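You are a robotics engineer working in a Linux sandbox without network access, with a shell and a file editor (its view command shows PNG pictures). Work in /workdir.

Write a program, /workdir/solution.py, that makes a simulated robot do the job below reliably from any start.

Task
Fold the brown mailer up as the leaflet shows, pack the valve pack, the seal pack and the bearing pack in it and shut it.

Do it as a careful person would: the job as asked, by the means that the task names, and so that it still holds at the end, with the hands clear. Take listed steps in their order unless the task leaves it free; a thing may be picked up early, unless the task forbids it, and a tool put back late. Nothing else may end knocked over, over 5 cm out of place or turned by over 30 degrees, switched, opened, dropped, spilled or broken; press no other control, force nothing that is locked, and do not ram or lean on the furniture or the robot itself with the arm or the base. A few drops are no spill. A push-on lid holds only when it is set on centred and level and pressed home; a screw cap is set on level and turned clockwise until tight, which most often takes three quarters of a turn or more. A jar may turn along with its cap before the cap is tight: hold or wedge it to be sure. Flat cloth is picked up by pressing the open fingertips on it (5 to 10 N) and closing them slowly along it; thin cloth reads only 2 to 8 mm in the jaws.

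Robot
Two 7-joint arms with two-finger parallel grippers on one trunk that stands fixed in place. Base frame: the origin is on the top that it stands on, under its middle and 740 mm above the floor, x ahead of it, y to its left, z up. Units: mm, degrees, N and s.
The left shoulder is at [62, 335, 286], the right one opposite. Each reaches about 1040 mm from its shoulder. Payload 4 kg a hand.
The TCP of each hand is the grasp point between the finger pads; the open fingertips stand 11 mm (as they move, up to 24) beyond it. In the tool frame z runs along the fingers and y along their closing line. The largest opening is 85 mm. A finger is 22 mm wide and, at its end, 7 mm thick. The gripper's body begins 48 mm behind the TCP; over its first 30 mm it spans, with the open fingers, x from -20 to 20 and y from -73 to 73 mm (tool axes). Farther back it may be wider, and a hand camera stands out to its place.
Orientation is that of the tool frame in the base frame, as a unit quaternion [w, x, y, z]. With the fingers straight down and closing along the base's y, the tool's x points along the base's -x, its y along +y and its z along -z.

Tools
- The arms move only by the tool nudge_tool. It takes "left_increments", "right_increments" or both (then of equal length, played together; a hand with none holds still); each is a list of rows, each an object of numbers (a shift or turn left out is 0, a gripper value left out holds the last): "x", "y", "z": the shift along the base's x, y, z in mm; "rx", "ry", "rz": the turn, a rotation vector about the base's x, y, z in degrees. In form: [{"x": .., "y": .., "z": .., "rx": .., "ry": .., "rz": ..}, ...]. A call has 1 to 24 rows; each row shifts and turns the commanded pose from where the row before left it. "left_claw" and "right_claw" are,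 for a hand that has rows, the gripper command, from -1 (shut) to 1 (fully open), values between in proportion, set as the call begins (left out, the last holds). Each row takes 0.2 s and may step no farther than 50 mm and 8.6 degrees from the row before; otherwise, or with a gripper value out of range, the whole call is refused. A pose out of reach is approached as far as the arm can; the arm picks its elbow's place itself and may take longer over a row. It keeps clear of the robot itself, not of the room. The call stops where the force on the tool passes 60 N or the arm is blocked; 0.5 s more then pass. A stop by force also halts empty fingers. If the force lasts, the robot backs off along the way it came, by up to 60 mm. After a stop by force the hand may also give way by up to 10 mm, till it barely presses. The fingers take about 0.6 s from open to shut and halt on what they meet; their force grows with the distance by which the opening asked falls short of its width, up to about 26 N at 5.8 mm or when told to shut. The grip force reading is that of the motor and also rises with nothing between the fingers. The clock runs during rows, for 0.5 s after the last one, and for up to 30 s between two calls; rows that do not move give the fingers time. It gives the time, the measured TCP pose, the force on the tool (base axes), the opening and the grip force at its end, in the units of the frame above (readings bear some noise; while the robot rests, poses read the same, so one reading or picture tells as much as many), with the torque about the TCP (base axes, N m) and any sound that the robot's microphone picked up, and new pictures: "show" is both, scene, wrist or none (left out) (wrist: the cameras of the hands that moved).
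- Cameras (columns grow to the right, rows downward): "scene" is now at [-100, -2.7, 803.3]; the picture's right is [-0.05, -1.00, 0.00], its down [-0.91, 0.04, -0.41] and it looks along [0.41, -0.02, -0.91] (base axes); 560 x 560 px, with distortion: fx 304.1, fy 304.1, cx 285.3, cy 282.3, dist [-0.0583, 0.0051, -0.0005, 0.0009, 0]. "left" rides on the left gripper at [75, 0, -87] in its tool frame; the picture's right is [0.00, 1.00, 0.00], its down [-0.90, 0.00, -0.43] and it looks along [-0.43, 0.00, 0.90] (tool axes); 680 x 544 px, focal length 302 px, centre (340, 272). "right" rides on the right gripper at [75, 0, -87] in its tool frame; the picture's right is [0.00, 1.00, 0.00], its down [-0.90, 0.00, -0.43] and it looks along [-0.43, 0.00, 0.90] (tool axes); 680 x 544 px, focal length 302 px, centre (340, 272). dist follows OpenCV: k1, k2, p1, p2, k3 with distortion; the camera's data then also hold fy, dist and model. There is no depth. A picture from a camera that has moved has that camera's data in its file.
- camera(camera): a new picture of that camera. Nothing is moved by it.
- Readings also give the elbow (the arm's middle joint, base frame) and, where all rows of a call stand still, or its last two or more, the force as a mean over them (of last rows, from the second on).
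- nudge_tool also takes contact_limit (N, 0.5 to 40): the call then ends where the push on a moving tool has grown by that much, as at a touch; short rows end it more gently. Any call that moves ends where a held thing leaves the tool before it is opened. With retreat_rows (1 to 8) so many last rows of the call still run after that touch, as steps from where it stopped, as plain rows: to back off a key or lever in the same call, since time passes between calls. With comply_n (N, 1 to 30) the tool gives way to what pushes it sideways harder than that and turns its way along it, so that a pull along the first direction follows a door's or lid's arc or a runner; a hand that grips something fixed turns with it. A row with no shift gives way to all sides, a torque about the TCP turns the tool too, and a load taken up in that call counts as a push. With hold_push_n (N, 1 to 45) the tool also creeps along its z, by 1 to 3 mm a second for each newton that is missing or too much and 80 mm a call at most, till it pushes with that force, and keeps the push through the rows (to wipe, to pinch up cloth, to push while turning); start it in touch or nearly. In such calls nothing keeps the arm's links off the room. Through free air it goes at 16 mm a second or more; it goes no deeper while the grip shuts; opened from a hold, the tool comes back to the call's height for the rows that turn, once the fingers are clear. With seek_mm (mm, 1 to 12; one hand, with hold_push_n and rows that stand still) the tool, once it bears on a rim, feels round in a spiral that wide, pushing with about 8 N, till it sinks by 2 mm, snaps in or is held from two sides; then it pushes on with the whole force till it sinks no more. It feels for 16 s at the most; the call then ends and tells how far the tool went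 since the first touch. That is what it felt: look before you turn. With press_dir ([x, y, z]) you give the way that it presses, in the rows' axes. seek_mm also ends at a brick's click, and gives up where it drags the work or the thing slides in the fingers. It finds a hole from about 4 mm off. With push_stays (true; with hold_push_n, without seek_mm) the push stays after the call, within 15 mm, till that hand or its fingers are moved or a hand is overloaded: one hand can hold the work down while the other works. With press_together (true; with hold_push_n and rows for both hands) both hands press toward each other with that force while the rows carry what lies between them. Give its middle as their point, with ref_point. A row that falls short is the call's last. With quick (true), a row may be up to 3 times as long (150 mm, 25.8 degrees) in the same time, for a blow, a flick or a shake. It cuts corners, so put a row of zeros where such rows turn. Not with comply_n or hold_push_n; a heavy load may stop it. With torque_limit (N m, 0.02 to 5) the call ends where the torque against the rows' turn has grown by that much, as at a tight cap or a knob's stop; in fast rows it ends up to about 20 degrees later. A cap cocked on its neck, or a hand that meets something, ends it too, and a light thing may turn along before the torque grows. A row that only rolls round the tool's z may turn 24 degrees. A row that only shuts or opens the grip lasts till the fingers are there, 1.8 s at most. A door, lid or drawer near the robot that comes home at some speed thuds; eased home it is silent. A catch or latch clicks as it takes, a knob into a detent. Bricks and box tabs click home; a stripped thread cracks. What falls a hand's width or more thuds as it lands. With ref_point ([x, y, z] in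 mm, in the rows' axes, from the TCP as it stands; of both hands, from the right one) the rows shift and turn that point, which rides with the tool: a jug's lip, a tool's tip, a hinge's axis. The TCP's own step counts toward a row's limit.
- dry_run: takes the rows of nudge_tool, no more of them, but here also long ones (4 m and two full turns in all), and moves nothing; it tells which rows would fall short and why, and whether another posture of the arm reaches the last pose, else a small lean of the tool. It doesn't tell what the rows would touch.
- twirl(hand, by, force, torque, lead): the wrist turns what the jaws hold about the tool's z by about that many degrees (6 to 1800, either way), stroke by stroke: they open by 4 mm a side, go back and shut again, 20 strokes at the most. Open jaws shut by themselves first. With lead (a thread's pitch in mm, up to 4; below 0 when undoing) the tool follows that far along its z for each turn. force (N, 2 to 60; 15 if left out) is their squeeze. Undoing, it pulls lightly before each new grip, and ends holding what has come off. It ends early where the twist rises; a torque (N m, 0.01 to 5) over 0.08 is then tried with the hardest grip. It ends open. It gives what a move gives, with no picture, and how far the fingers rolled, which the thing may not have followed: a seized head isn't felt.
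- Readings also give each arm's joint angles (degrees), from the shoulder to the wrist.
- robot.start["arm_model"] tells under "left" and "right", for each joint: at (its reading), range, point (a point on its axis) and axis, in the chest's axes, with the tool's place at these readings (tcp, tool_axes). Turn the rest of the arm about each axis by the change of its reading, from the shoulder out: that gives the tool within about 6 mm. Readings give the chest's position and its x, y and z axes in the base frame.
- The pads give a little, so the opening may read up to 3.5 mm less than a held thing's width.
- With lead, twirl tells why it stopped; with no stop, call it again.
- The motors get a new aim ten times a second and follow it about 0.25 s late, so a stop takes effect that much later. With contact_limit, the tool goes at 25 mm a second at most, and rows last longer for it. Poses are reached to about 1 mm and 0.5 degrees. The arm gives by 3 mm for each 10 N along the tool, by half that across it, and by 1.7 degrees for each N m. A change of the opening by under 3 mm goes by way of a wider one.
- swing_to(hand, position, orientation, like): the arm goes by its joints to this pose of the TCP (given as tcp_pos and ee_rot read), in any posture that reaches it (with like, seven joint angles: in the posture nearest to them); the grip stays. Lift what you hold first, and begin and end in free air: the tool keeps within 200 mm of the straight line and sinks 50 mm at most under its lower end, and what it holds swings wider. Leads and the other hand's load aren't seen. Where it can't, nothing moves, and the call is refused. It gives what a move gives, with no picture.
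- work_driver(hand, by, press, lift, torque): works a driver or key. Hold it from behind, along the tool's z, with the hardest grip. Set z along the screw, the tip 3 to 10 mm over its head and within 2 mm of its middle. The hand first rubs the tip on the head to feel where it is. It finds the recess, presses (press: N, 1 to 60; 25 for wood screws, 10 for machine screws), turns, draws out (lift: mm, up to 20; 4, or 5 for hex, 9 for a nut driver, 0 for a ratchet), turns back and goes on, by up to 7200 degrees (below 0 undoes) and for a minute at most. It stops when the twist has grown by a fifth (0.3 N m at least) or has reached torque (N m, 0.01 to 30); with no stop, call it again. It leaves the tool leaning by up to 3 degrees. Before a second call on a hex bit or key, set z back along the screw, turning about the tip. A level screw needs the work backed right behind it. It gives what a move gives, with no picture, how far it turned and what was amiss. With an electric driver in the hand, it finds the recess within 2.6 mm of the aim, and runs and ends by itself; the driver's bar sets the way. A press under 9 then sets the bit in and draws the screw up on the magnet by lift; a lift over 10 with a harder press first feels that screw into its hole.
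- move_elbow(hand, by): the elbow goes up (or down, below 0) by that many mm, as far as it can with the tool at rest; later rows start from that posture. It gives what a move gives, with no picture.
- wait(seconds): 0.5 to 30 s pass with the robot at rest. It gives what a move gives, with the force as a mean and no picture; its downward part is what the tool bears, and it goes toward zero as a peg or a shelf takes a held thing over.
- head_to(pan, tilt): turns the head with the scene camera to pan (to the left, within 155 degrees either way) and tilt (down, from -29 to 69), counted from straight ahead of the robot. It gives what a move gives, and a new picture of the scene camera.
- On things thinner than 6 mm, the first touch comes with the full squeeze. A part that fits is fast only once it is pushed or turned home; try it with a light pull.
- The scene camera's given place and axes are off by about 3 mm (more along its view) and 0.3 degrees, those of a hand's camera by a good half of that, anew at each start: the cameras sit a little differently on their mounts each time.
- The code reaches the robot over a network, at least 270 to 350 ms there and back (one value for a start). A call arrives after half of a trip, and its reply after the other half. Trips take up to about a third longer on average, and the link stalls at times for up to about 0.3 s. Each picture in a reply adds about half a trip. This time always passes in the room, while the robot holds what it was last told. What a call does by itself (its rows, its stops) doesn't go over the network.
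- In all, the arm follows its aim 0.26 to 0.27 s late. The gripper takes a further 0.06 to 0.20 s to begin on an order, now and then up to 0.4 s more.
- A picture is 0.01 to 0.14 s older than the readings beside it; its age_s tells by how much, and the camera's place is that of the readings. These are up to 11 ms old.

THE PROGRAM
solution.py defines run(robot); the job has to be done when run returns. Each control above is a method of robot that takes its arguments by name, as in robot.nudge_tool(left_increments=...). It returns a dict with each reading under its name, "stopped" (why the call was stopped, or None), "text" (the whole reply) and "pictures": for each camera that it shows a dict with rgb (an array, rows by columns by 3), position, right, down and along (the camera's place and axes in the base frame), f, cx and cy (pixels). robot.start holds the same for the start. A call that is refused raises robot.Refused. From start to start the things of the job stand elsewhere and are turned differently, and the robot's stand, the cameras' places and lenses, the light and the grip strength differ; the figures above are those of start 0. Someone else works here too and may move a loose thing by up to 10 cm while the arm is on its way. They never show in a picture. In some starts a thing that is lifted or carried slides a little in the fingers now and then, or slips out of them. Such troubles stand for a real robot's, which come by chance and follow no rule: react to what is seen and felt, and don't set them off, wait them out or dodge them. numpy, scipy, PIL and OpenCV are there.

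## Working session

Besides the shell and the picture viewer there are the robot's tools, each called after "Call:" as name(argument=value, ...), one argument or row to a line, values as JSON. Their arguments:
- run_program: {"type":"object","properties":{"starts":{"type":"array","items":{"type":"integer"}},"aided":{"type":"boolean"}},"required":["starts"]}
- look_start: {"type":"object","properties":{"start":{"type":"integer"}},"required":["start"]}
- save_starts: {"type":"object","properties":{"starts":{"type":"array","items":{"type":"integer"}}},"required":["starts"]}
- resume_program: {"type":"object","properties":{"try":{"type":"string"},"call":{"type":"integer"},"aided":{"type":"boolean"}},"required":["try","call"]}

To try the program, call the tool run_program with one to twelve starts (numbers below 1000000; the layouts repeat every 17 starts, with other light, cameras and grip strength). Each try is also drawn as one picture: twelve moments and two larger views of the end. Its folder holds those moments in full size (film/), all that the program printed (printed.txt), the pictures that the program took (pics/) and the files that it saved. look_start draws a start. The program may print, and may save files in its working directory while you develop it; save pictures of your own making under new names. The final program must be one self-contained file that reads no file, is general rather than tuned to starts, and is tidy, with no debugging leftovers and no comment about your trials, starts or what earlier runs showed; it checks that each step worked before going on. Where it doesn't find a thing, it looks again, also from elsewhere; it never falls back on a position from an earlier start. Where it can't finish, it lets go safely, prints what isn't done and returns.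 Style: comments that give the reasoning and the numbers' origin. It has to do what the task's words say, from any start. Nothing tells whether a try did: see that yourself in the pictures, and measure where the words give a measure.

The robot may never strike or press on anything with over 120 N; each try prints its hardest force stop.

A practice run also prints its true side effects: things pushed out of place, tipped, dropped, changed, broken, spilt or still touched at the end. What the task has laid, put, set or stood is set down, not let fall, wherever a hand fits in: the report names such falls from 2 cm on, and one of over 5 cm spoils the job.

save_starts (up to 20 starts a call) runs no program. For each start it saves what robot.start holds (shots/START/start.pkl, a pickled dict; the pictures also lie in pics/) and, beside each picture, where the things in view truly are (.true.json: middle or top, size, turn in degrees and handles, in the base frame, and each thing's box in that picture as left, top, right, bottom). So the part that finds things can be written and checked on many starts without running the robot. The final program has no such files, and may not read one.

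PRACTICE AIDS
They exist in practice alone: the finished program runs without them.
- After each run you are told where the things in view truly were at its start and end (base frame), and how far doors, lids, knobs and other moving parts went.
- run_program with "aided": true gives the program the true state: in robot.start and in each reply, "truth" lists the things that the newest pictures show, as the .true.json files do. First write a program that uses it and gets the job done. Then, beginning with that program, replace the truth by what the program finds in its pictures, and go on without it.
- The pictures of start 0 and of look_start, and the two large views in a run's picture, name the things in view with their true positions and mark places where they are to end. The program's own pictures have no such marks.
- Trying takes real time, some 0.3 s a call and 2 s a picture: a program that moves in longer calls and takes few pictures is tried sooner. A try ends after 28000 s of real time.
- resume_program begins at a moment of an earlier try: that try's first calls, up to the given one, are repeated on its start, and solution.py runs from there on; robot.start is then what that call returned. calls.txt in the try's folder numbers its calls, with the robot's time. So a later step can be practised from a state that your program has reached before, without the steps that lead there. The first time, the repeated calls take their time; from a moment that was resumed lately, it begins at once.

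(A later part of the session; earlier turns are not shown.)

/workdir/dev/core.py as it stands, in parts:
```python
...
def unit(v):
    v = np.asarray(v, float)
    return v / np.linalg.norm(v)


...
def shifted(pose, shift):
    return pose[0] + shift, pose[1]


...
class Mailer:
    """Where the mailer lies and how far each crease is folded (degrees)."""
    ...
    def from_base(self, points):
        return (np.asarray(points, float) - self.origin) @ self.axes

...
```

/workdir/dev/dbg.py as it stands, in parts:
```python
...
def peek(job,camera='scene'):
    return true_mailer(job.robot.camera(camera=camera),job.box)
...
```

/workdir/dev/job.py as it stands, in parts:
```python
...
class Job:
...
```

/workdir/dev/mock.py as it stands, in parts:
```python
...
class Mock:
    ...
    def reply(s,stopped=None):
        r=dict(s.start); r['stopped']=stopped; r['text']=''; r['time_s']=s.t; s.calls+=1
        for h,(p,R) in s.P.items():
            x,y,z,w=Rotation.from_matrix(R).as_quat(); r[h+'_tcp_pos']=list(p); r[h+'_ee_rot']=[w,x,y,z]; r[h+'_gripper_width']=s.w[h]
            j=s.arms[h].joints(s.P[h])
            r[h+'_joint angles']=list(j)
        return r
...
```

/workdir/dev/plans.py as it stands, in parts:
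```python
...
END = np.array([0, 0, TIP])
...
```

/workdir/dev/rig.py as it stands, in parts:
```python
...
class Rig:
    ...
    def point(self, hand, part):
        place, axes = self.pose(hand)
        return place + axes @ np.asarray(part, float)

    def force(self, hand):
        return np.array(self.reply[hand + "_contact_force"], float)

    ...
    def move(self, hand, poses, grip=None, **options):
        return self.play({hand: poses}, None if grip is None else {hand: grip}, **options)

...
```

```bash
cd /workdir && cat dev/plans.py dev/job.py dev/dbg.py dev/e2.py dev/b.sh
```

```text
# ------------------------------------------------------------------- plans
# Each way of doing a step is a Plan: hand poses in the mailer frame. A step
# offers many, with different leans and rolls of the hand, so that one of them
# suits an arm wherever the mailer lies.

Plan = collections.namedtuple("Plan", "poses opening cost push", defaults=(0, 0, None))

CAMERAS = (-V, V, U, -U)
END = np.array([0, 0, TIP])
# The shut fingers end 22 by 15 mm; 6 mm farther up they are 26 mm thick.
FINGERTIP = np.array([(x, s * y, z) for y, z in ((7.5, 0), (13, -6)) for x in (-PAD_X, PAD_X) for s in (1, -1)])


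def lean(out=0, back=0, camera=-V):
    """Tool axes of a hand that points down, its body leaning toward +u (out) and +v (back)."""
    return turn(U, -back) @ turn(V, out) @ frame(-W, camera)


def put(point, axes, part=END):
    """The TCP pose that puts a part of the tool on a point."""
    return np.asarray(point, float) - axes @ part, axes


def standing(point, axes):
    """The shut fingers with their lowest corner at the point's height."""
    return put(np.asarray(point, float) - (FINGERTIP @ axes.T)[:, 2].min() * W, axes)


def against(box, panel, flat, axes):
    """The shut hand laid on a panel's outer face, its tip at that point of the blank or as near as it gets."""
    normal = -box.panel(panel)[0][:, 2]
    pose = put(box.on(panel, (*flat, 0)) + (FINGERTIP @ axes.T @ -normal).max() * normal, axes)
    face = box.on(panel, PANEL_POINTS[panel]) + HINGE_W * normal
    return shifted(pose, hand_overlap(pose, 0, face, normal) * normal)


def fingers_first(pose, box, panel):
    """Whether the fingertips, and not the hand's body, bear on the panel."""
    axes, shift = box.panel(panel)
    return (shift - pose[0] - pose[1] @ END) @ axes[:, 2] < 38


def clears(poses, opening, clouds, margin=3.0):
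    return all(hand_gap(p, opening, c) > margin for p, c in zip(poses, clouds))


def above_table(poses, opening, least=7.0):
    return all(hand_corners(p, opening)[:, 2].min() > least for p in poses)


def prising(box, panel, edge, push, axes, folds, bite=4):
    """Prise a flat panel up by its 3 mm edge: the first pose just touches it, the others follow its arc.

    The finger is aimed a bite into the edge (the arm gives, 1.8 N a mm), so that
    friction carries the edge up. The finger drops back a little as the panel
    steepens, which keeps the edge from running off its end."""
    corners = FINGERTIP[:4] @ axes.T
    lead = corners @ (push - 3 * W)
    part = END + FINGERTIP[:4][lead > lead.max() - 0.5].mean(0)
    edge = np.array([*edge, 0.0])
    poses = [put(edge + W, axes, part), put(edge - 0.5 * push - 0.5 * W, axes, part)]
    poses += [put(edge + bite * push - 0.5 * W, axes, part)] * 2
    for fold in folds:
        point = box.folded(fold).on(panel, edge + bite * push + HINGE_W * W)
        poses.append(put(point - (2 + sum(fold.values()) / 12) * W, axes, part))
    return poses


def holds(states, places):
    """Ways to press the floor on the table that stay clear of the card in all these states."""
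    cloud = np.vstack([state.points(without=["floor"]) for state in states])
    cloud = cloud[cloud[:, 2] > 6]
    plans = []
    for place, (out, back), camera in itertools.product(
            places, [(0, 0), (12, 0), (-12, 0), (0, 12), (0, -12), (22, 0), (-22, 0), (0, 22)], CAMERAS):
        pose = standing((*place, CARD), lean(out, back, camera))
        poses = [shifted(pose, 75 * W), shifted(pose, 35 * W), pose]
        if clears(poses, 0, [cloud] * 3, 5):
            plans.append(Plan(poses, 0, np.hypot(*np.subtract(place, places[0])) / 50 + np.hypot(out, back) / 6))
    return plans


def front_lifts(box):
    """The front wall prised up beside its thumb notch and pushed past upright."""
    plans = []
    for u, out, camera in itertools.product((30, -30, 70, -70), (0, 15, -15, 28, -28), (-V, U, -U)):
        axes = lean(out, 0, camera)
        poses = prising(box, "front", (u, -FRONT_V), V, axes, [{"front": a} for a in (3, 7, 12, 18, 25, 32, 40)], 8.5)
        poses += [put((u, v, w), axes) for v, w in ((-111, 40), (-91, 45), (-70, 50), (-120, 55))]
        plans.append(Plan(poses, 0, abs(u) / 20 + abs(out) / 6 + 5 * abs(camera[0]), V))
    return plans


def front_grips(box, angles):
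    """The front wall held between the pads, 35 mm deep, and stood at these angles."""
    plans = []
    for u, out, camera in itertools.product((35, -35, 60, -60), (0, 15, -15, 30, -30), (U, -U)):
        states = [box.folded({"front": a}) for a in angles]
        poses = [put(state.on("front", (u, -FLOOR_V - 30, HINGE_W)), turn(U, 90 - a) @ lean(out, 0, camera))
                 for state, a in zip(states, angles)]
        if clears(poses, 0, [state.points(without=["front", "floor"]) for state in states]):
            plans.append(Plan(poses, 0, abs(u) / 20 + abs(out) / 6))
    return plans


def back_lifts(box):
    """The back wall raised by a wing's edge, then pushed well past upright.

    Lifted there, the lid's crease gives 0.7 times as much as the wall's. Once
    the lid is steep the finger slides down it, so that only the wall's bends."""
    lifted = [{"back": a, "lid": 0.4 * a} for a in (1.2, 3, 5.5, 8.5, 12, 17, 23, 30, 38)]
    stations = [("lid", 50, 20, 92, 104, 0.6), ("lid", 62, 22, 82, 80, 0.9), ("lid", 72, 18, 70, 35, 1),
                *(("back", a, min(10, 92 - a), 60, -15, 1) for a in (84, 97, 110, 124, 138, 110, 85, 68))]
    plans = []
    for s, out, back, camera in itertools.product((1, -1), (0, 12, -12, 24, -24), (28, 40), CAMERAS):
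        push = -unit((18 * s, 53.7, 0))
        square = turn(W, np.degrees(np.arctan2(push[0], -push[1])))
        poses = prising(box, ("wing", s), (112 * s, 246.5), push, square @ lean(out, 0, camera), lifted)
        sound = clears(poses[-1:], 0, [box.folded(lifted[-1]).points(without=[("wing", s)])], -7)
        for panel, a, b, u, r, share in stations:
            state = box.folded({"back": a, "lid": b})
            poses.append(against(state, panel, (u * s, BACK_V + r), lean(out, back * share, camera)))
            sound = sound and fingers_first(poses[-1], state, panel)
        if sound and clears(poses[16:17], 0, [box.folded({"back": 84, "lid": 8}).points(without=["back"])], -5):
            plans.append(Plan(poses, 0, abs(out) / 6 + back / 10 + 3 * abs(camera[0]), push))
    return plans


def ear_sweeps(box, name, s):
    """An ear swept to 150 degrees, from where it springs back to about 80.

    The finger starts at the ear's end, clear of the lid's wing, and ends low
    down, where it has little leverage on the wall."""
    ear, k = (name, s), (1 if name == "back ear" else -1)
    angles = np.array([box.folds[ear] - 9, *range(10, 151, 20), 120, 90, 66])
    states = [box.folded({ear: a}) for a in angles]
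    places = np.column_stack([s * (WALL_U + np.interp(angles, (0, 60), (56, 46))),
                              k * (FLOOR_V + np.interp(angles, (20, 110), (34, 22)))])
    clouds = [state.points(without=[ear]) for state in states]
    plans = []
    for out, back, camera in itertools.product((0, 15, 30, 45), (0, -14, -25, 12), CAMERAS):
        poses = []
        for state, place, cloud in zip(states, places, clouds):
            poses.append(against(state, ear, place, lean(s * out, back, camera)))
            if hand_gap(poses[-1], 0, cloud) < 1 or not fingers_first(poses[-1], state, ear):
                break
        else:
            if above_table(poses, 0):
                plans.append(Plan(poses, 0, abs(out - 15) / 10 + abs(back) / 8))
    return plans


def side_folds(s, outer, roll):
    """The two creases beside the wall's top lie 6 mm apart and share the roll evenly."""
    return {("outer", s): outer, ("top", s): roll / 2, ("inner", s): roll / 2}


def outer_lifts(box, s):
    """A side prised up between its tabs; then the finger slides down and stands the outer wall up."""
    lifted = [side_folds(s, a, 0.6 * a) for a in (1.5, 4, 7, 11, 16, 22, 29, 37)]
    stations = [("inner", 55, 20, TOP_U + 28, 22)] + [("outer", a, 16, FLOOR_U + 50, 40) for a in (70, 82, 92, 65, 38)]
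    plans = []
    for back, camera in itertools.product((0, -12, -24, 12, 24), CAMERAS):
        poses = prising(box, ("inner", s), (s * INNER_U, 0), -s * U, lean(0, back, camera), lifted)
        sound = True
        for panel, a, b, u, out in stations:
            state = box.folded(side_folds(s, a, b))
            poses.append(against(state, (panel, s), (s * u, 0), lean(s * out, back, camera)))
            sound = sound and clears(poses[-1:], 0, [state.points(without=[(panel, s), ("top", s), ("inner", s)])])
        if sound and above_table(poses[12:], 0) and hand_gap(poses[15], 0, box.folded(side_folds(s, 92, 16)).points(
                without=[("outer", s), ("top", s)])) > -2:
            plans.append(Plan(poses, 0, abs(back) / 6 + 2 * abs(camera[1]), -s * U))
    return plans


ROLL_JAWS = 44.0


def rolls(box, s):
    """An inner wall rolled over: the upper finger bends it in, then the jaws come down over both walls."""
    tips = np.array([0, 0, reach(ROLL_JAWS)])
    plans = []
    for back, camera in itertools.product((0, -8, -16, 8, 16), (-V, V)):
        def astride(half, tilt):
            """Both fingertips on a V of this half angle, whose middle line leans outward by tilt."""
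            leg = (ROLL_JAWS / 2 - 3.15 - HINGE_W * cos(half)) / sin(half)
            top = np.array([s * (FLOOR_U - 3.15 * cos(tilt)), 0, 65.2 + 3.15 * sin(tilt)])
            point = top + (leg * cos(half) - HINGE_W * sin(half)) * lean(s * tilt)[:, 2]
            return put(point - 8 * V, turn(V, s * tilt) @ lean(0, back, camera), tips)

        start = astride(45, 45)
        poses = [shifted(start, (s * u, 0, w)) for u, w in ((117, 23), (82, 28), (52, 31), (34, 28), (20, 21), (8, 11))]
        poses += [astride(a, a) for a in (45, 38, 32, 27, 23, 20)] + [astride(20, tilt) for tilt in (13, 6, 0)]
        lid = box.points(without=[n for n in PANELS if n not in ("lid", "tuck", ("wing", s))])
        if clears(poses, ROLL_JAWS, [lid] * len(poses)) and above_table(poses, ROLL_JAWS):
            plans.append(Plan(poses, ROLL_JAWS, abs(back) / 4))
    return plans


# ----------------------------------------------------------------- the job

HOLD_N = 38


def twist(plan, hold):
    """Cost of pushing past the holding finger: the blank turns under it at about 0.9 N m."""
    if plan.push is None:
        return 0
    bite = (plan.poses[2][0] - plan.poses[0][0]) @ plan.push
    lever = np.cross(plan.poses[0][0] - hold.poses[-1][0], plan.push)[2]
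    return (1.8 * bite * lever / 200) ** 2


class Job:
    def __init__(self, robot):
        self.robot, self.rig = robot, Rig(robot)
        self.box, self.hold = None, None

    def cloud(self):
        return self.box.to_base(self.box.points())

    def ranked(self, hand, plans, paths):
        """(score, room, plan, balls) of the plans that this arm can follow, best first."""
        if not plans:
            return []
        rig, arm = self.rig, self.rig.arms[hand]
        places, axes = map(np.array, zip(*map(stack, paths)))
        room, balls = rig.survey(hand, (places, axes), plans[0].opening)
        room = np.minimum(room.min(1), 30)
        way = np.abs(arm.joints((places[:, 0], axes[:, 0])) - arm.joints(rig.aim[hand])).max(1)
        score = room - [plan.cost for plan in plans] - way / 40
        return [(score[k], room[k], plans[k], balls[k]) for k in np.argsort(-score) if room[k] > 0]

    def pairings(self, plans, holding, box):
        """(score, hand, plan, hold) for the ways in which one arm works while the other holds, best first."""
        found = []
        for hand in HANDS:
            works = self.ranked(hand, plans, [[box.place(p) for p in plan.poses] for plan in plans])
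            rests = self.ranked(OTHER[hand], holding, [[box.place(plan.poses[-1])] for plan in holding])
            if not rests:
                continue
            still = np.array([rest[3][0] for rest in rests])
            for score, room, plan, balls in works[:12]:
                balls = balls[::2].reshape(-1, 4)
                apart = cdist(still[..., :3].reshape(-1, 3), balls[:, :3]) - balls[:, 3]
                apart = (apart.min(1).reshape(len(rests), -1) - still[..., 3]).min(1)
                total = [score + rest[0] - 30 + min(g - 25, 0) + 12 * self.holds_so(OTHER[hand], rest[2])
                         - twist(plan, rest[2])
                         if g > 2 else -np.inf for rest, g in zip(rests, apart)]
                k = int(np.argmax(total))
                if np.isfinite(total[k]):
                    found.append((total[k], hand, plan, rests[k][2]))
        return sorted(found, key=lambda item: -item[0])

    def holds_so(self, hand, hold):
        return hand in self.rig.pressing and max(gap(self.hold.poses[-1], hold.poses[-1])) < 0.5

    def begin(self, plans, holding):
        """Bring one hand to the start of the best plan and press the floor down with the other."""
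        rig, box = self.rig, self.box
        for _, hand, plan, hold in self.pairings(plans, holding, box)[:8]:
            first = plan.poses[0] if plan.push is None else shifted(plan.poses[0], 12 * W - 7 * plan.push)
            goals, helper = {hand: box.place(first)}, OTHER[hand]
            if not self.holds_so(helper, hold):
                goals[helper] = box.place(shifted(hold.poses[-1], 12 * W))
            grip = {hand: plan.opening, helper: 0}
            moves = rig.route(goals, self.cloud(), grip)
            if moves is not None:
                break
        else:
            raise Trouble("the arms find no way to work together")
        self.trace('begin', _, hand, plan, hold)
        rig.follow(moves, grip)
        if helper in goals:
            rig.move(helper, [box.place(shifted(hold.poses[-1], W))])
            rig.press(helper, HOLD_N)
            self.hold = hold
        return hand, plan

    def prise(self, hand, plan):
        """Feel for the edge 1 mm over the table, where no friction is felt; the rest of the plan moves with it."""
        rig, box = self.rig, self.box
        touch, push = box.place(plan.poses[0]), box.axes @ plan.push
        rig.move(hand, [shifted(touch, -6 * push)])
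        rig.aim[hand] = rig.pose(hand)
        if not rig.move(hand, [shifted(touch, -5 * push), shifted(touch, 6 * push)], contact_limit=3, step=2):
            raise Trouble("no edge was felt")
        late = (rig.pose(hand)[0] - touch[0]) @ push
        self.trace('edge', late)
        path = [shifted(box.place(pose), late * push) for pose in plan.poses[1:]]
        rig.move(hand, path[:1] + path[:3])
        self.trace('bite', rig.force(hand) @ box.axes)
        return path[2:]

    def lift_front(self):
        box = self.box
        hand, plan = self.begin(front_lifts(box), holds([box.folded({"front": 100})], [(u, v) for v in (35, 52) for u in (30, -30, 70, -70)]))
        path = self.prise(hand, plan)
        self.rig.move(hand, path[:-1]); self.trace('peek', hand)
        self.rig.move(hand, path[-1:])
        self.box = box.folded({"front": 52})

    def drag(self, goal, overfold):
        """Take the mailer by its front wall to the goal; then bend that wall well past upright if asked."""
        rig, box = self.rig, self.box
        angles = (90, *range(98, 139, 8)) if overfold else (90,)
        plans = front_grips(box, angles)
        # The jaws close round a wall that leans outward, which draws the mailer forward.
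        start = box.moved(*box.to_base(-12 * cos(box.folds["front"]) * V)[:2], box.yaw)
        a, b = (np.array([m.x, m.y, m.yaw]) for m in (start, goal))
        way = [Mailer(*(a + t * (b - a))) for t in np.linspace(0, 1, 13)]
        paths = [[m.place(shifted(plan.poses[0], W)) for m in way] + [goal.place(p) for p in plan.poses] for plan in plans]
        options = sorted(((item[0], hand, item[2], item[3]) for hand in HANDS for item in self.ranked(hand, plans, paths)),
                         key=lambda item: -item[0])
        for _, hand, plan, balls in options[:8]:
            goals = {hand: start.place(shifted(plan.poses[0], 45 * W)), OTHER[hand]: rig.parked(OTHER[hand])}
            moves = rig.route(goals, self.cloud(), {hand: 85})
            if moves is not None:
                break
        else:
            raise Trouble("no arm can move the mailer")
        self.trace('drag', _, hand, plan)
        rig.follow(moves, {hand: 85})
        rig.move(hand, [start.place(plan.poses[0])])
        rig.move(hand, [rig.aim[hand]], grip=0)
        self.trace('peek', hand)
        rig.move(hand, next(path for p, path in zip(plans, paths) if p is plan), step=25, rest=8 * overfold)
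        self.box = goal.folded({"front": 76} if overfold else {})
        self.trace('peek', hand)
        rig.move(hand, [goal.place(p) for p in plan.poses[::-1]])
        rig.move(hand, [rig.aim[hand]] * 2 + [shifted(rig.aim[hand], 45 * W)], grip=50)

    def lift_back(self):
        rig, box = self.rig, self.box
        hand, plan = self.begin(back_lifts(box), holds([box.folded({"back": 138, "lid": -52})], [(u, v) for v in (-42, -20) for u in (0, 45, -45, 80, -80)]))
        path = self.prise(hand, plan)
        rig.move(hand, path[:10]); self.trace('peek', hand)
        rig.move(hand, path[10:13]); self.trace('peek', hand)
        rig.move(hand, path[13:-3], rest=8); self.trace('peek', hand)
        rig.move(hand, path[-3:])
        self.box = box.folded({"back": 76, "lid": -20})

    def side_holds(self, s, states):
        return holds(states, [(-45 * s, -10), (0, -10), (-70 * s, -10), (-45 * s, 20)])

    def fold_ear(self, name, s):
        rig, box = self.rig, self.box
        hand, plan = self.begin(ear_sweeps(box, name, s), self.side_holds(s, [box.folded({(name, s): a}) for a in (120, 150)]))
        path = [box.place(p) for p in plan.poses]
        rig.move(hand, path[1:-3], rest=3); self.trace('peek', hand)
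        rig.move(hand, path[-3:])
        self.box = box.folded({(name, s): 80})

    def lift_outer(self, s):
        rig, box = self.rig, self.box
        hand, plan = self.begin(outer_lifts(box, s), self.side_holds(s, [box.folded(side_folds(s, 90, 135))]))
        path = self.prise(hand, plan)
        rig.move(hand, path[:9]); self.trace('peek', hand)
        rig.move(hand, path[9:-2], rest=2); self.trace('peek', hand)
        rig.move(hand, path[-2:])
        self.box = box.folded(side_folds(s, 48, 16))

    def roll(self, s):
        rig, box = self.rig, self.box
        hand, plan = self.begin(rolls(box, s), self.side_holds(s, [box.folded(side_folds(s, 90, 135))]))
        path = [box.place(p) for p in plan.poses]
        rig.move(hand, path[1:7], step=20); self.trace('peek', hand)
        rig.move(hand, path[7:12]); self.trace('peek', hand)
        rig.move(hand, path[12:]); self.trace('peek', hand)
        rig.move(hand, path[-1:], grip=0, rest=3); self.trace('peek', hand)
        rig.move(hand, path[-1:] * 2 + [shifted(path[-1], 65 * W)], grip=40)
        self.box = box.folded(side_folds(s, 90, 180))

# ---- development helpers (not part of the final program)
from PIL import Image
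import pickle
np.set_printoptions(precision=1,suppress=True,linewidth=200)
MOCK=globals().get('MOCK',False)
NAMES={'front wall':'front','back wall':'back','lid':'lid','tuck flap':'tuck'}
for _s,_n in ((1,'right'),(-1,'left')):
    for _a,_b in (('front ear','front ear'),('back ear','back ear'),('outer wall','outer'),('wall top','top'),('inner wall','inner'),('lid wing','wing')): NAMES[f'{_n} {_a}']=(_b,_s)
def short(n): return n if isinstance(n,str) else ''.join(w[0] for w in n[0].split())+'+-'[n[1]<0]
SEEN={}
def true_mailer(reply,old=None,show=True):
    T={t['name'].replace('brown mailer ',''):t for t in reply.get('truth') or []}
    folds={NAMES[n]:t['now'] for n,t in T.items() if n in NAMES}
    m=T.get('brown mailer'); now=dict(folds)
    if m: now|=dict(X=m['centre'][0],Y=m['centre'][1],yaw=m['yaw'],tilt=m['tilt'])
    ch={n:a for n,a in now.items() if abs(a-SEEN.get(n,0))>.9}; SEEN.update(ch)
    if show and not MOCK: print('   T',' '.join(f'{short(n)}={a:.0f}' for n,a in sorted(ch.items(),key=lambda t:short(t[0]))))
    if MOCK and old is not None: return old
    if m is None: return old.folded(folds)
    return Mailer(*m['centre'][:2],m['yaw'],(old.folds if old else {})|folds)
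def peek(job,camera='scene'):
    return true_mailer(job.robot.camera(camera=camera),job.box)
def tilt_of(p):
    a=p[1]; c=a[:,0]; return f"lean({np.degrees(np.arctan2(-a[0,2],-a[2,2])):.0f},{np.degrees(np.arcsin(-a[1,2])):.0f},{'+-'[int(c[np.abs(c[:2]).argmax()]<0)]}{'uv'[np.abs(c[:2]).argmax()]})@{(p[0]+a@END).round()}"
def trace(job,what,*a):
    rig,m=job.rig,job.box
    if what in('begin','drag'): print(f"{what} t={rig.reply['time_s']:.0f} {a[0]:.0f}",a[1],tilt_of(a[2].poses[0]),*(['hold',tilt_of(a[3].poses[-1])] if len(a)>3 else []))
    elif MOCK: pass
    elif what=='peek':
        h=a[0]; extra=[l[:90] for l in rig.reply['text'].split('\n') if any(w in l for w in ('sound','hear','click','reach','itself','crack'))]
        print(' ',m.from_base(rig.point(h,(0,0,reach(rig.opening[h])))).round(),'F',rig.force(h)@m.axes,'w',rig.width(h),*extra,end=''); peek(job)
    else: print(' ',what,*[np.round(x,1) if not isinstance(x,str) else x for x in a])
Job.trace=trace
def run(robot):
    j=Job(robot); j.box=true_mailer(robot.start)
    def see(): j.box=peek(j)
    j.lift_front(); see()
    if j.box.folds['front']<30: return
    j.drag(j.box.moved(335,0,90),True); see()
    j.lift_back(); see()
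    if j.box.folds['back']<50: return
    for s in (1,-1):
        for n in ('front ear','back ear'): j.fold_ear(n,s); see()
    j.lift_outer(-1); see()
    j.roll(-1); see()
cd /workdir; cat dev/core.py dev/rig.py dev/plans.py dev/job.py dev/dbg.py "$@" > solution.py
```

View /workdir/runs/017_start12/film.png

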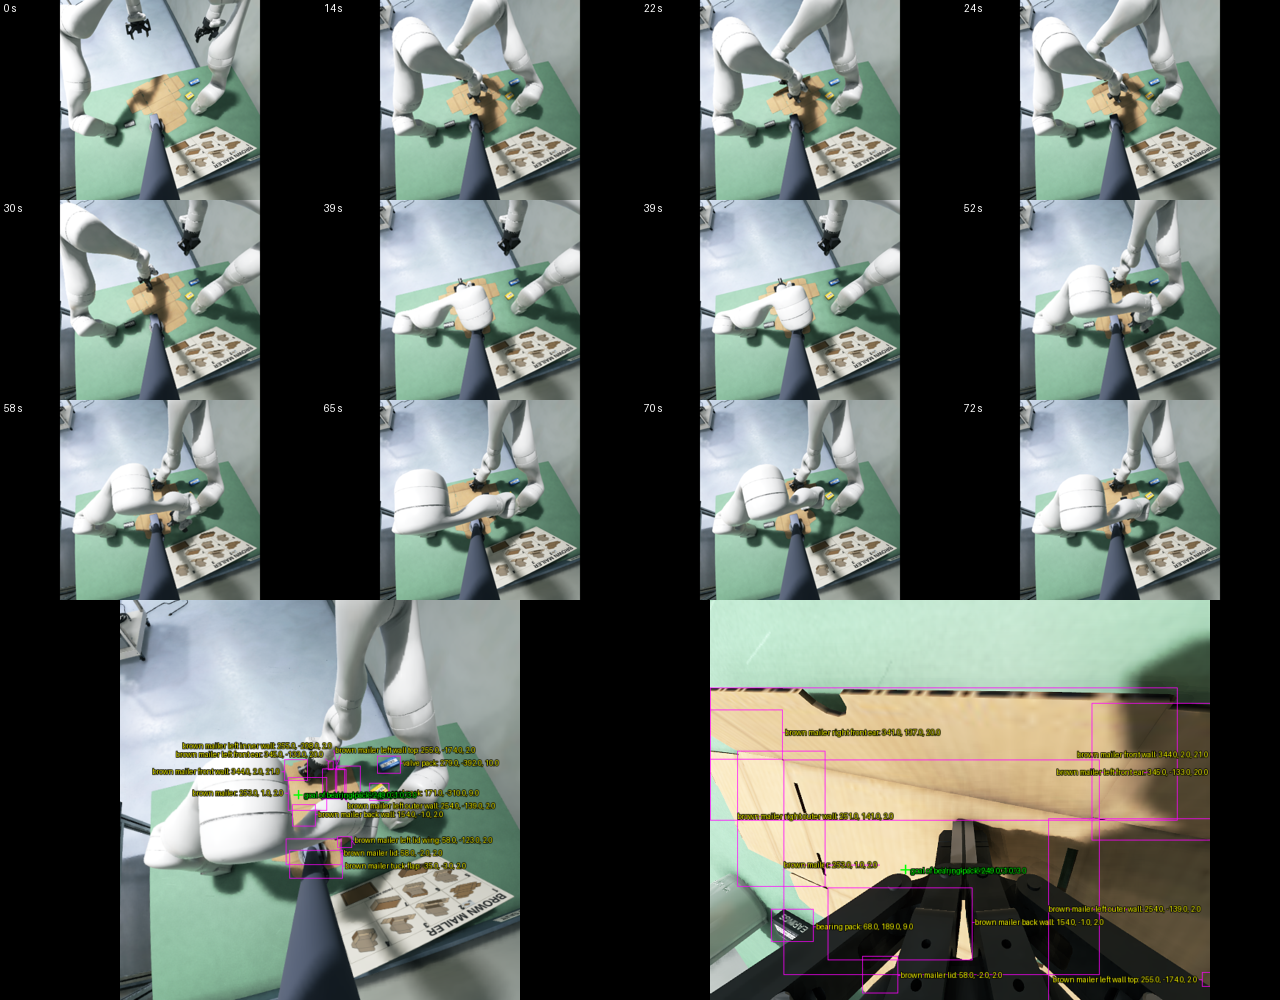

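View /workdir/pics/lay.png

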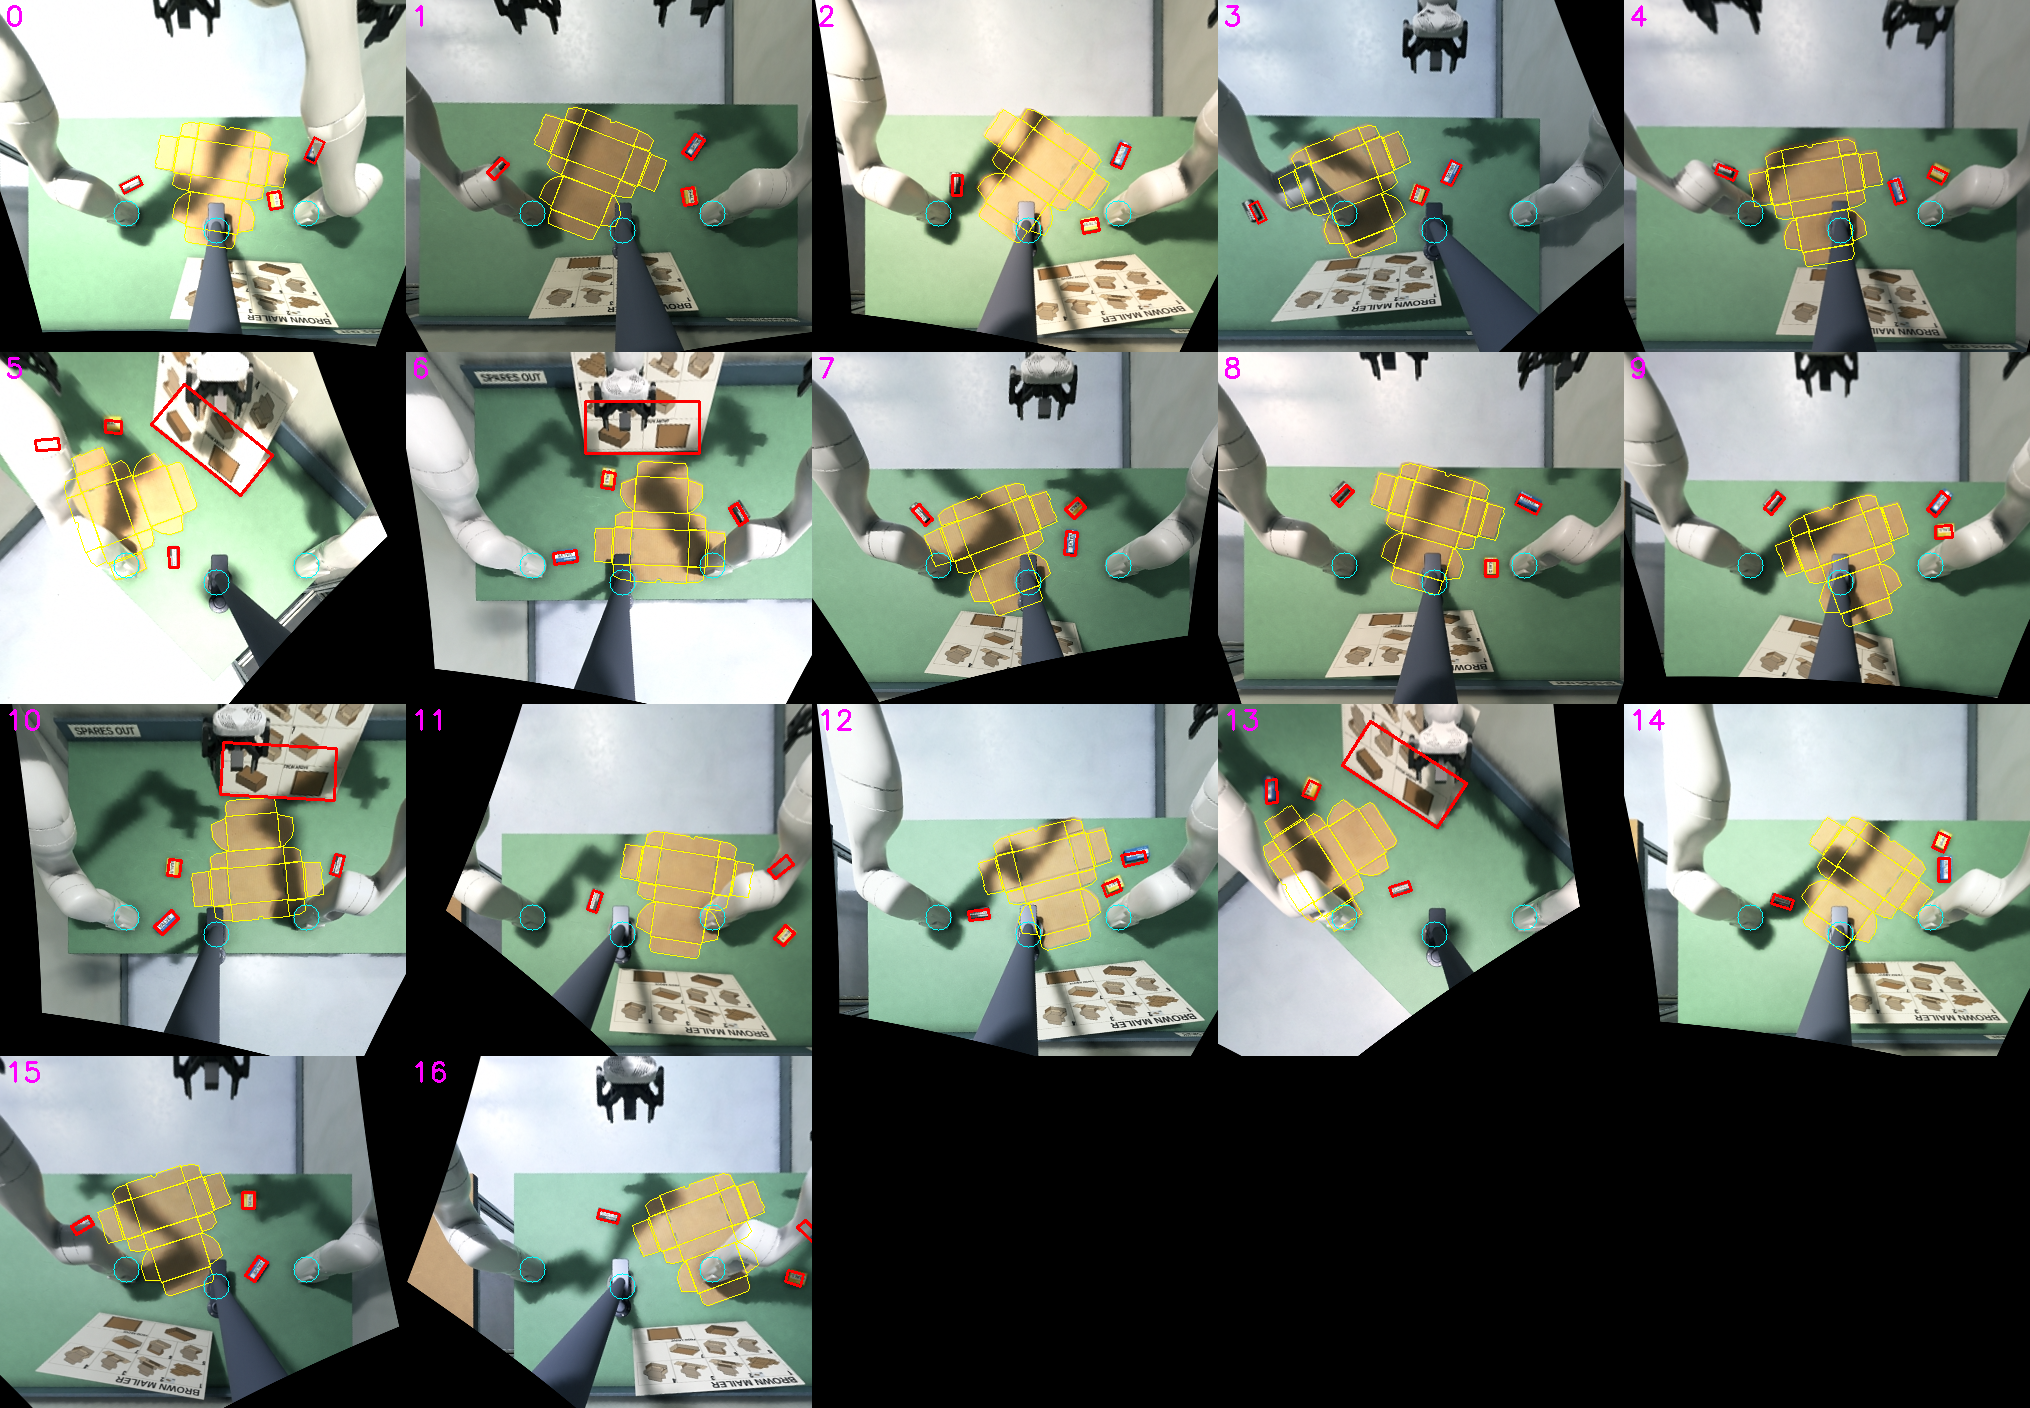

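```bash
cd /workdir && cat runs/017_start12/printed.txt; cat dev/mock.py; cat dev/t1.py; cat dev/e3.py; ls runs/017_start12 runs/017_start12/*
```

```text
   T X=265 Y=-62 yaw=105
begin t=0 21 right lean(-0,-0,-v)@[  30. -140.    1.] hold lean(-0,-0,-u)@[30. 52.  3.]
  edge -0.3
  bite [ -1.  -11.4  -0.1]
  [ 29. -73.  50.] F [ 1.  -4.4 -0.1] w 0.2   T front=98
   T front=49
drag t=24 28 left lean(-0,-0,-u)@[ 35. -66.  32.]
  [ 34. -73.  36.] F [1.3 1.6 7.7] w 13.6   T X=241 Y=-70 front=53 yaw=106
  [ 35. -44.  23.] F [-0.   1.   1.2] w 0.0   T X=257 Y=1 front=18 tilt=1 yaw=90
   T X=252 Y=0 front=38 tilt=0 yaw=91
begin t=43 -19 left lean(-11,-4,+v)@[-109.  259.    3.] hold lean(-22,-0,-v)@[-45. -42.   6.]
  edge -0.8
  bite [-3.   5.5 -0.6]
  [-108.  197.  126.] F [ 0.8 -0.1 -0.3] w 0.0   T Y=1
  [-70.  99.  97.] F [ 0.   0.3 -0.5] w 0.0   T 
  [-60.  36.  37.] F [-0.1 -0.4 -0.1] w 0.0   T X=253
   T 
# offline stand-in for the robot: kinematics only
import pickle, json, numpy as np
from scipy.spatial.transform import Rotation
class Mock:
    class Refused(Exception): pass
    def __init__(s,n,ns):
        s.ns=ns; s.start=pickle.load(open(f'/workdir/shots/{n}/start.pkl','rb')); s.t=0; s.calls=0; s.pics=0
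        T={}
        for c in ('scene','left','right'):
            for t in json.load(open(f'/workdir/shots/{n}/pics/000_{c}.true.json'))['things']: T[t['name']]=t
        s.start['truth']=list(T.values())
        s.arms={h:ns['Arm'](s.start,h) for h in ('left','right')}
        s.P={}; s.w={'left':85,'right':85}
        for h in s.arms:
            w,x,y,z=s.start[h+'_ee_rot']; s.P[h]=(np.array(s.start[h+'_tcp_pos']),Rotation.from_quat([x,y,z,w]).as_matrix())
    def reply(s,stopped=None):
        r=dict(s.start); r['stopped']=stopped; r['text']=''; r['time_s']=s.t; s.calls+=1
        for h,(p,R) in s.P.items():
            x,y,z,w=Rotation.from_matrix(R).as_quat(); r[h+'_tcp_pos']=list(p); r[h+'_ee_rot']=[w,x,y,z]; r[h+'_gripper_width']=s.w[h]
            j=s.arms[h].joints(s.P[h])
            r[h+'_joint angles']=list(j)
        return r
    def nudge_tool(s,**k):
        n=0; worst={}
        for h in s.P:
            if h+'_claw' in k: s.w[h]=(k[h+'_claw']+1)*42.5
            n=max(n,len(k.get(h+'_increments',[])))
        assert 1<=n<=24
        stop=None
        if 'contact_limit' in k and getattr(s,'touch',True): n=max(1,int(n*.7)); stop='touch'
        for i in range(n):
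            B={}
            for h in s.P:
                if h+'_increments' in k:
                    r=k[h+'_increments'][i]; d=np.array([r.get(a,0) for a in ('x','y','z','rx','ry','rz')])
                    assert np.linalg.norm(d[:3])<=50 and np.linalg.norm(d[3:])<=8.6
                    s.P[h]=(s.P[h][0]+d[:3],Rotation.from_rotvec(d[3:],degrees=True).as_matrix()@s.P[h][1])
                j=s.arms[h].joints(s.P[h])
                sl=s.arms[h].slack(j)
                if sl<2: worst[h]=min(worst.get(h,(99,)),(round(sl),str(j.round())))
                B[h]=s.arms[h].balls(s.P[h],j,s.w[h])
                g=(s.ns['post_gap'](B[h][6:,:3])-B[h][6:,3]).min()
                if g<3: worst[h+' post']=min(worst.get(h+' post',(99,)),(round(g),))
            if len(B)==2:
                g=s.ns['ball_gap'](*B.values())
                if g<3: worst['arms']=min(worst.get('arms',(99,)),(round(g),))
        s.t+=n*.2+.9
        if worst: print('!! MOCK call',s.calls,worst)
        return s.reply(stop)
    def swing_to(s,hand,position,orientation,like=None):
        w,x,y,z=orientation; s.P[hand]=(np.array(position),Rotation.from_quat([x,y,z,w]).as_matrix()); s.t+=5; return s.reply()
    def wait(s,seconds): s.t+=seconds; return s.reply()
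    def head_to(s,pan,tilt): s.t+=1.5; s.pics+=1; return s.reply()
    def camera(s,camera): s.t+=.4; s.pics+=1; return s.reply()
if __name__=='__main__':
    import sys,time
    for n in sys.argv[1:]:
        ns={'MOCK':True}; exec(compile(open('/workdir/solution.py').read(),'solution.py','exec'),ns)
        m=Mock(int(n),ns); t=time.time(); ns['run'](m); print('start',n,'sim',round(m.t),'calls',m.calls,'pics',m.pics,'cpu',round(time.time()-t,1))
import time,pickle,sys
for f in ('core','rig','plans','job'): exec(open(f'dev/{f}.py').read())
class R: start=pickle.load(open('shots/12/start.pkl','rb'))
j=Job(R); b0=Mailer(0,0,0); b1=b0.folded({'front':76}); b2=b1.folded({'back':76,'lid':-20}); b3=b2.folded({(n,s):80 for n in('front ear','back ear') for s in(1,-1)})
S={}
for s in (1,-1):
    S[f'be{s}']=ear_sweeps(b2,'back ear',s),j.side_holds(s,[b2.folded({('back ear',s):150})])
    H=j.side_holds(s,[b3.folded(side_folds(s,90,135)|side_folds(-s,90,180))])
    S[f'r{s}']=rolls(b3,s),H
    S[f'o{s}']=outer_lifts(b3,s),H
S['back']=back_lifts(b1),holds([b1.folded({"back": 138, "lid": -52})], [(0, -42), (40, -42), (-40, -42), (0, -20)])
print({k:(len(a),len(b)) for k,(a,b) in S.items()})
def rate(box):
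    out={}
    for n,(P,H) in S.items():
        f=j.pairings(P,H,box); out[n]=f'{f[0][1][0]}{f[0][0]:.0f}' if f else '--'
    return out
for pose in eval(sys.argv[1]):
    t=time.time(); print(pose,*[f'{k}:{v}' for k,v in rate(Mailer(*pose)).items()],round(time.time()-t,2))
def run(robot):
    j=Job(robot); rig=j.rig; m=j.box=Mailer(265.3,-62.3,105); h='right'; E=(-PAD_X,0,TIP)
    def rep(t): print(t,m.from_base(rig.point(h,E)).round(2),'F',rig.force(h)@m.axes,'hold',m.from_base(rig.point('left',END)),rig.force('left')@m.axes,rig.reply['stopped'],end=''); peek(j)
    plan=front_lifts(m)[15]
    late=(rig.pose(h)[0]-m.place(plan.poses[0])[0])@m.axes@V
    P=[m.place(shifted(p,late*V)) for p in plan.poses]
    rig.move(h,P[1:4]); rep('as before')
    rig.move(h,P[4:6]); rep('7')
    rig.move(h,P[6:8]); rep('18')
    rig.move(h,P[8:11]); rep('40')
runs/017_start12/calls.txt
runs/017_start12/film.png
runs/017_start12/printed.txt
runs/017_start12/solution.py

runs/017_start12:
calls.txt
film
film.png
pics
printed.txt
solution.py

runs/017_start12/film:
00_0s.png
01_14s.png
02_22s.png
03_24s.png
04_30s.png
05_39s.png
06_39s.png
07_52s.png
08_58s.png
09_65s.png
10_70s.png
11_72s.png

runs/017_start12/pics:
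000_left.json
000_left.png
000_right.json
000_right.png
000_scene.json
000_scene.png
012_scene.json
012_scene.png
014_scene.json
014_scene.png
019_scene.json
019_scene.png
022_scene.json
022_scene.png
025_scene.json
025_scene.png
035_scene.json
035_scene.png
037_scene.json
037_scene.png
039_scene.json
039_scene.png
041_scene.json
041_scene.png
```

```bash
cd /workdir && cat runs/017_start12/calls.txt | tr '\n' ';'
```

```text
1 8.8 s nudge_tool;2 10.9 s nudge_tool;3 12.1 s nudge_tool;4 14.0 s nudge_tool;5 15.1 s nudge_tool;6 17.2 s nudge_tool;7 18.9 s nudge_tool;8 22.0 s nudge_tool;9 22.4 s camera;10 23.8 s nudge_tool;11 24.2 s camera;12 28.7 s nudge_tool;13 29.9 s nudge_tool;14 31.6 s nudge_tool;15 32.0 s camera;16 38.6 s nudge_tool;17 39.0 s camera;18 41.5 s nudge_tool;19 43.4 s nudge_tool;20 43.8 s camera;21 51.4 s nudge_tool;22 52.5 s nudge_tool;23 54.4 s nudge_tool;24 55.5 s nudge_tool;25 57.6 s nudge_tool;26 59.3 s nudge_tool;27 62.2 s nudge_tool;28 62.5 s camera;29 65.0 s nudge_tool;30 65.4 s camera;31 69.3 s nudge_tool;32 69.6 s camera;33 71.3 s nudge_tool;34 71.7 s camera;
```

View /workdir/runs/017_start12/pics/025_scene.png

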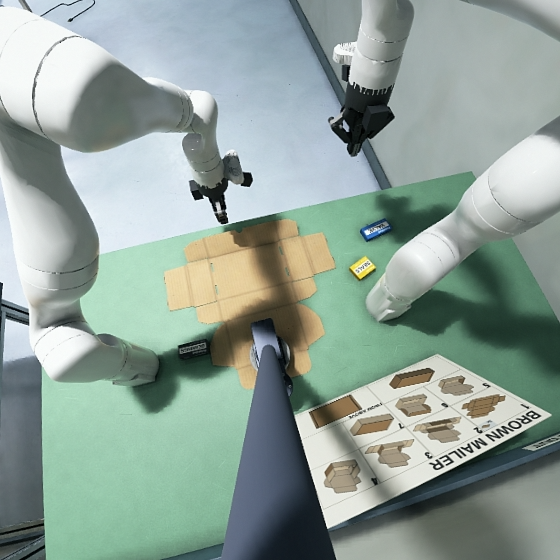

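```bash
cd /workdir && cat > dev/e3.py <<'EOF'
def run(robot):
    j=Job(robot); rig=j.rig; m=j.box=Mailer(252.5,0.5,91); h='left'
    def rep(t): print(t,m.from_base(rig.point(h,END)).round(1),'F',rig.force(h)@m.axes,'hold',rig.force('right')@m.axes,rig.reply['stopped'],end=''); peek(j)
    rep('start')
    push=m.axes@-unit((-18,53.7,0))
    rig.aim[h]=shifted(rig.aim[h],3.5*push)
    for dz,dp in ((1.5,2),(1.5,1),(2,0),(2,0),(3,0),(4,0.3),(5,0.5),(6,1)):
        rig.move(h,[shifted(rig.aim[h],dz*W+dp*push)],rest=2); rep(dz)
EOF
sh dev/b.sh dev/e3.py
```

```text
(no output)
```

Call:
resume_program(
  try="017_start12",
  call=26,
  aided=true,
)

```text
start 12: the program ran to its end; ended at 77 s after 17 calls; force stops 0; side effects: spares mailer is still touched; spares mailer flap is still touched; spares mailer left dust is still touched; picture: runs/018_start12/film.png
truly, at the start (base frame, mm): brown mailer middle [265.0, -62.0, 2.0], turned 105.0 degrees; valve pack middle [279.0, -392.0, 10.0], turned 102.0 degrees; brown mailer inside top [262.0, -63.0, 3.0], turned 105.0 degrees; seal pack middle [171.0, -310.0, 9.0], turned 112.0 degrees; bearing pack middle [71.0, 183.0, 9.0], turned 96.0 degrees; brown mailer left inner wall middle [320.0, -264.0, 2.0], turned to 0.0 degrees (shut 90.0, open 0.0); brown mailer front wall middle [360.0, -36.0, 2.0], turned to 0.0 degrees (shut 90.0, open 0.0); brown mailer left front ear middle [394.0, -167.0, 2.0], turned to -0.0 degrees (shut 90.0, open 0.0); brown mailer left wall top middle [311.0, -231.0, 2.0], turned to 0.0 degrees (shut 90.0, open 0.0); brown mailer left outer wall middle [302.0, -197.0, 2.0], turned to 0.0 degrees (shut 90.0, open 0.0); brown mailer right front ear middle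 [324.0, 93.0, 2.0], turned to -0.0 degrees (shut 90.0, open 0.0); brown mailer left back ear middle [207.0, -217.0, 2.0], turned to 0.0 degrees (shut 90.0, open 0.0)
truly, at the end (base frame, mm): brown mailer middle [255.0, -1.0, 2.0], turned 91.0 degrees; valve pack middle [279.0, -392.0, 10.0], turned 102.0 degrees; brown mailer inside top [251.0, -1.0, 3.0], turned 91.0 degrees; bearing pack middle [69.0, 184.0, 9.0], turned 93.0 degrees; brown mailer left lid wing middle [62.0, -125.0, 18.0], turned to 2.1 degrees (shut 90.0, open 0.0); brown mailer front wall middle [346.0, 1.0, 21.0], turned to 38.9 degrees (shut 90.0, open 0.0); brown mailer left front ear middle [347.0, -134.0, 21.0], turned to -0.0 degrees (shut 90.0, open 0.0); brown mailer left outer wall middle [258.0, -141.0, 2.0], turned to 0.0 degrees (shut 90.0, open 0.0); brown mailer tuck flap middle [-31.0, -7.0, 28.0], turned to -5.1 degrees (shut 90.0, open 0.0); brown mailer left wall top middle [258.0, -176.0, 2.0], turned to -0.0 degrees (shut 90.0, open 0.0); brown mailer lid middle [61.0, -5.0, 16.0], turned to 3.6 degrees (shut 90.0, open 0.0); brown mailer back wall middle [157.0, -3.0, 4.0], turned to 4.9 degrees (shut 90.0, open 0.0); brown mailer left inner wall middle [259.0, -210.0, 2.0], turned to -0.0 degrees (shut 90.0, open 0.0); brown mailer right front ear middle [342.0, 136.0, 21.0], turned to -0.0 degrees (shut 90.0, open 0.0); brown mailer right outer wall middle [252.0, 139.0, 2.0], turned to 0.0 degrees (shut 90.0, open 0.0); brown mailer right wall top middle [251.0, 174.0, 2.0], turned to 0.0 degrees (shut 90.0, open 0.0)
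truly, parts that move: brown mailer left inner wall turns from 90 (shut) to 0 (open) degrees: 0 at the start, 0 to 0 on the way, -0 at the end; brown mailer front wall turns from 90 (shut) to 0 (open) degrees: 0 at the start, 0 to 97.1 on the way, 38.9 at the end; brown mailer left front ear turns from 90 (shut) to 0 (open) degrees: -0 at the start, -0 to -0 on the way, -0 at the end; brown mailer left wall top turns from 90 (shut) to 0 (open) degrees: 0 at the start, 0 to 0 on the way, -0 at the end; brown mailer left outer wall turns from 90 (shut) to 0 (open) degrees: 0 at the start, 0 to 0.2 on the way, 0 at the end; brown mailer right front ear turns from 90 (shut) to 0 (open) degrees: -0 at the start, -0 to -0 on the way, -0 at the end; brown mailer left back ear turns from 90 (shut) to 0 (open) degrees: 0 at the start, 0 to 0 on the way, 0 at the end; brown mailer back wall turns from 90 (shut) to 0 (open) degrees: -0 at the start, -1.2 to 4.9 on the way, 4.9 at the end
start [-109.5  259.7    1. ] F [-2.3  5.  -0.3] hold [-6.9  3.8 39. ] None   T X=254 Y=-2 front=39 yaw=91
1.5 [-109.1  259.7    2.5] F [-2.6  8.8 -1.1] hold [-6.9  3.8 39. ] None   T 
1.5 [-108.9  259.6    3.9] F [-2.1 10.7  0.2] hold [-6.5  2.1 37.6] None   T 
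2 [-108.7  259.6    5.4] F [-3.1  8.2 -0.7] hold [-6.8  0.9 38.4] None   T Y=-1
2 [-108.4  259.3    7.7] F [-1.3  8.9 -1.1] hold [-5.6  1.4 38.3] None   T lid=1 w-=1
3 [-108.1  258.9   10.7] F [-0.8  8.8  0.3] hold [-4.6  1.  38.1] None   T X=255
4 [-108.2  258.6   14.6] F [-2.6  8.   1.3] hold [-5.4  1.7 37.8] None   T back=3 lid=2
5 [-108.1  257.8   19.9] F [-3.2  7.   0. ] hold [-5.6  1.4 37.9] None   T back=4 lid=3
6 [-107.7  257.1   24.5] F [-4.2  7.9 -2.8] hold [-5.8  1.1 37.2] None   T back=5 tuck=-5 w-=2
```

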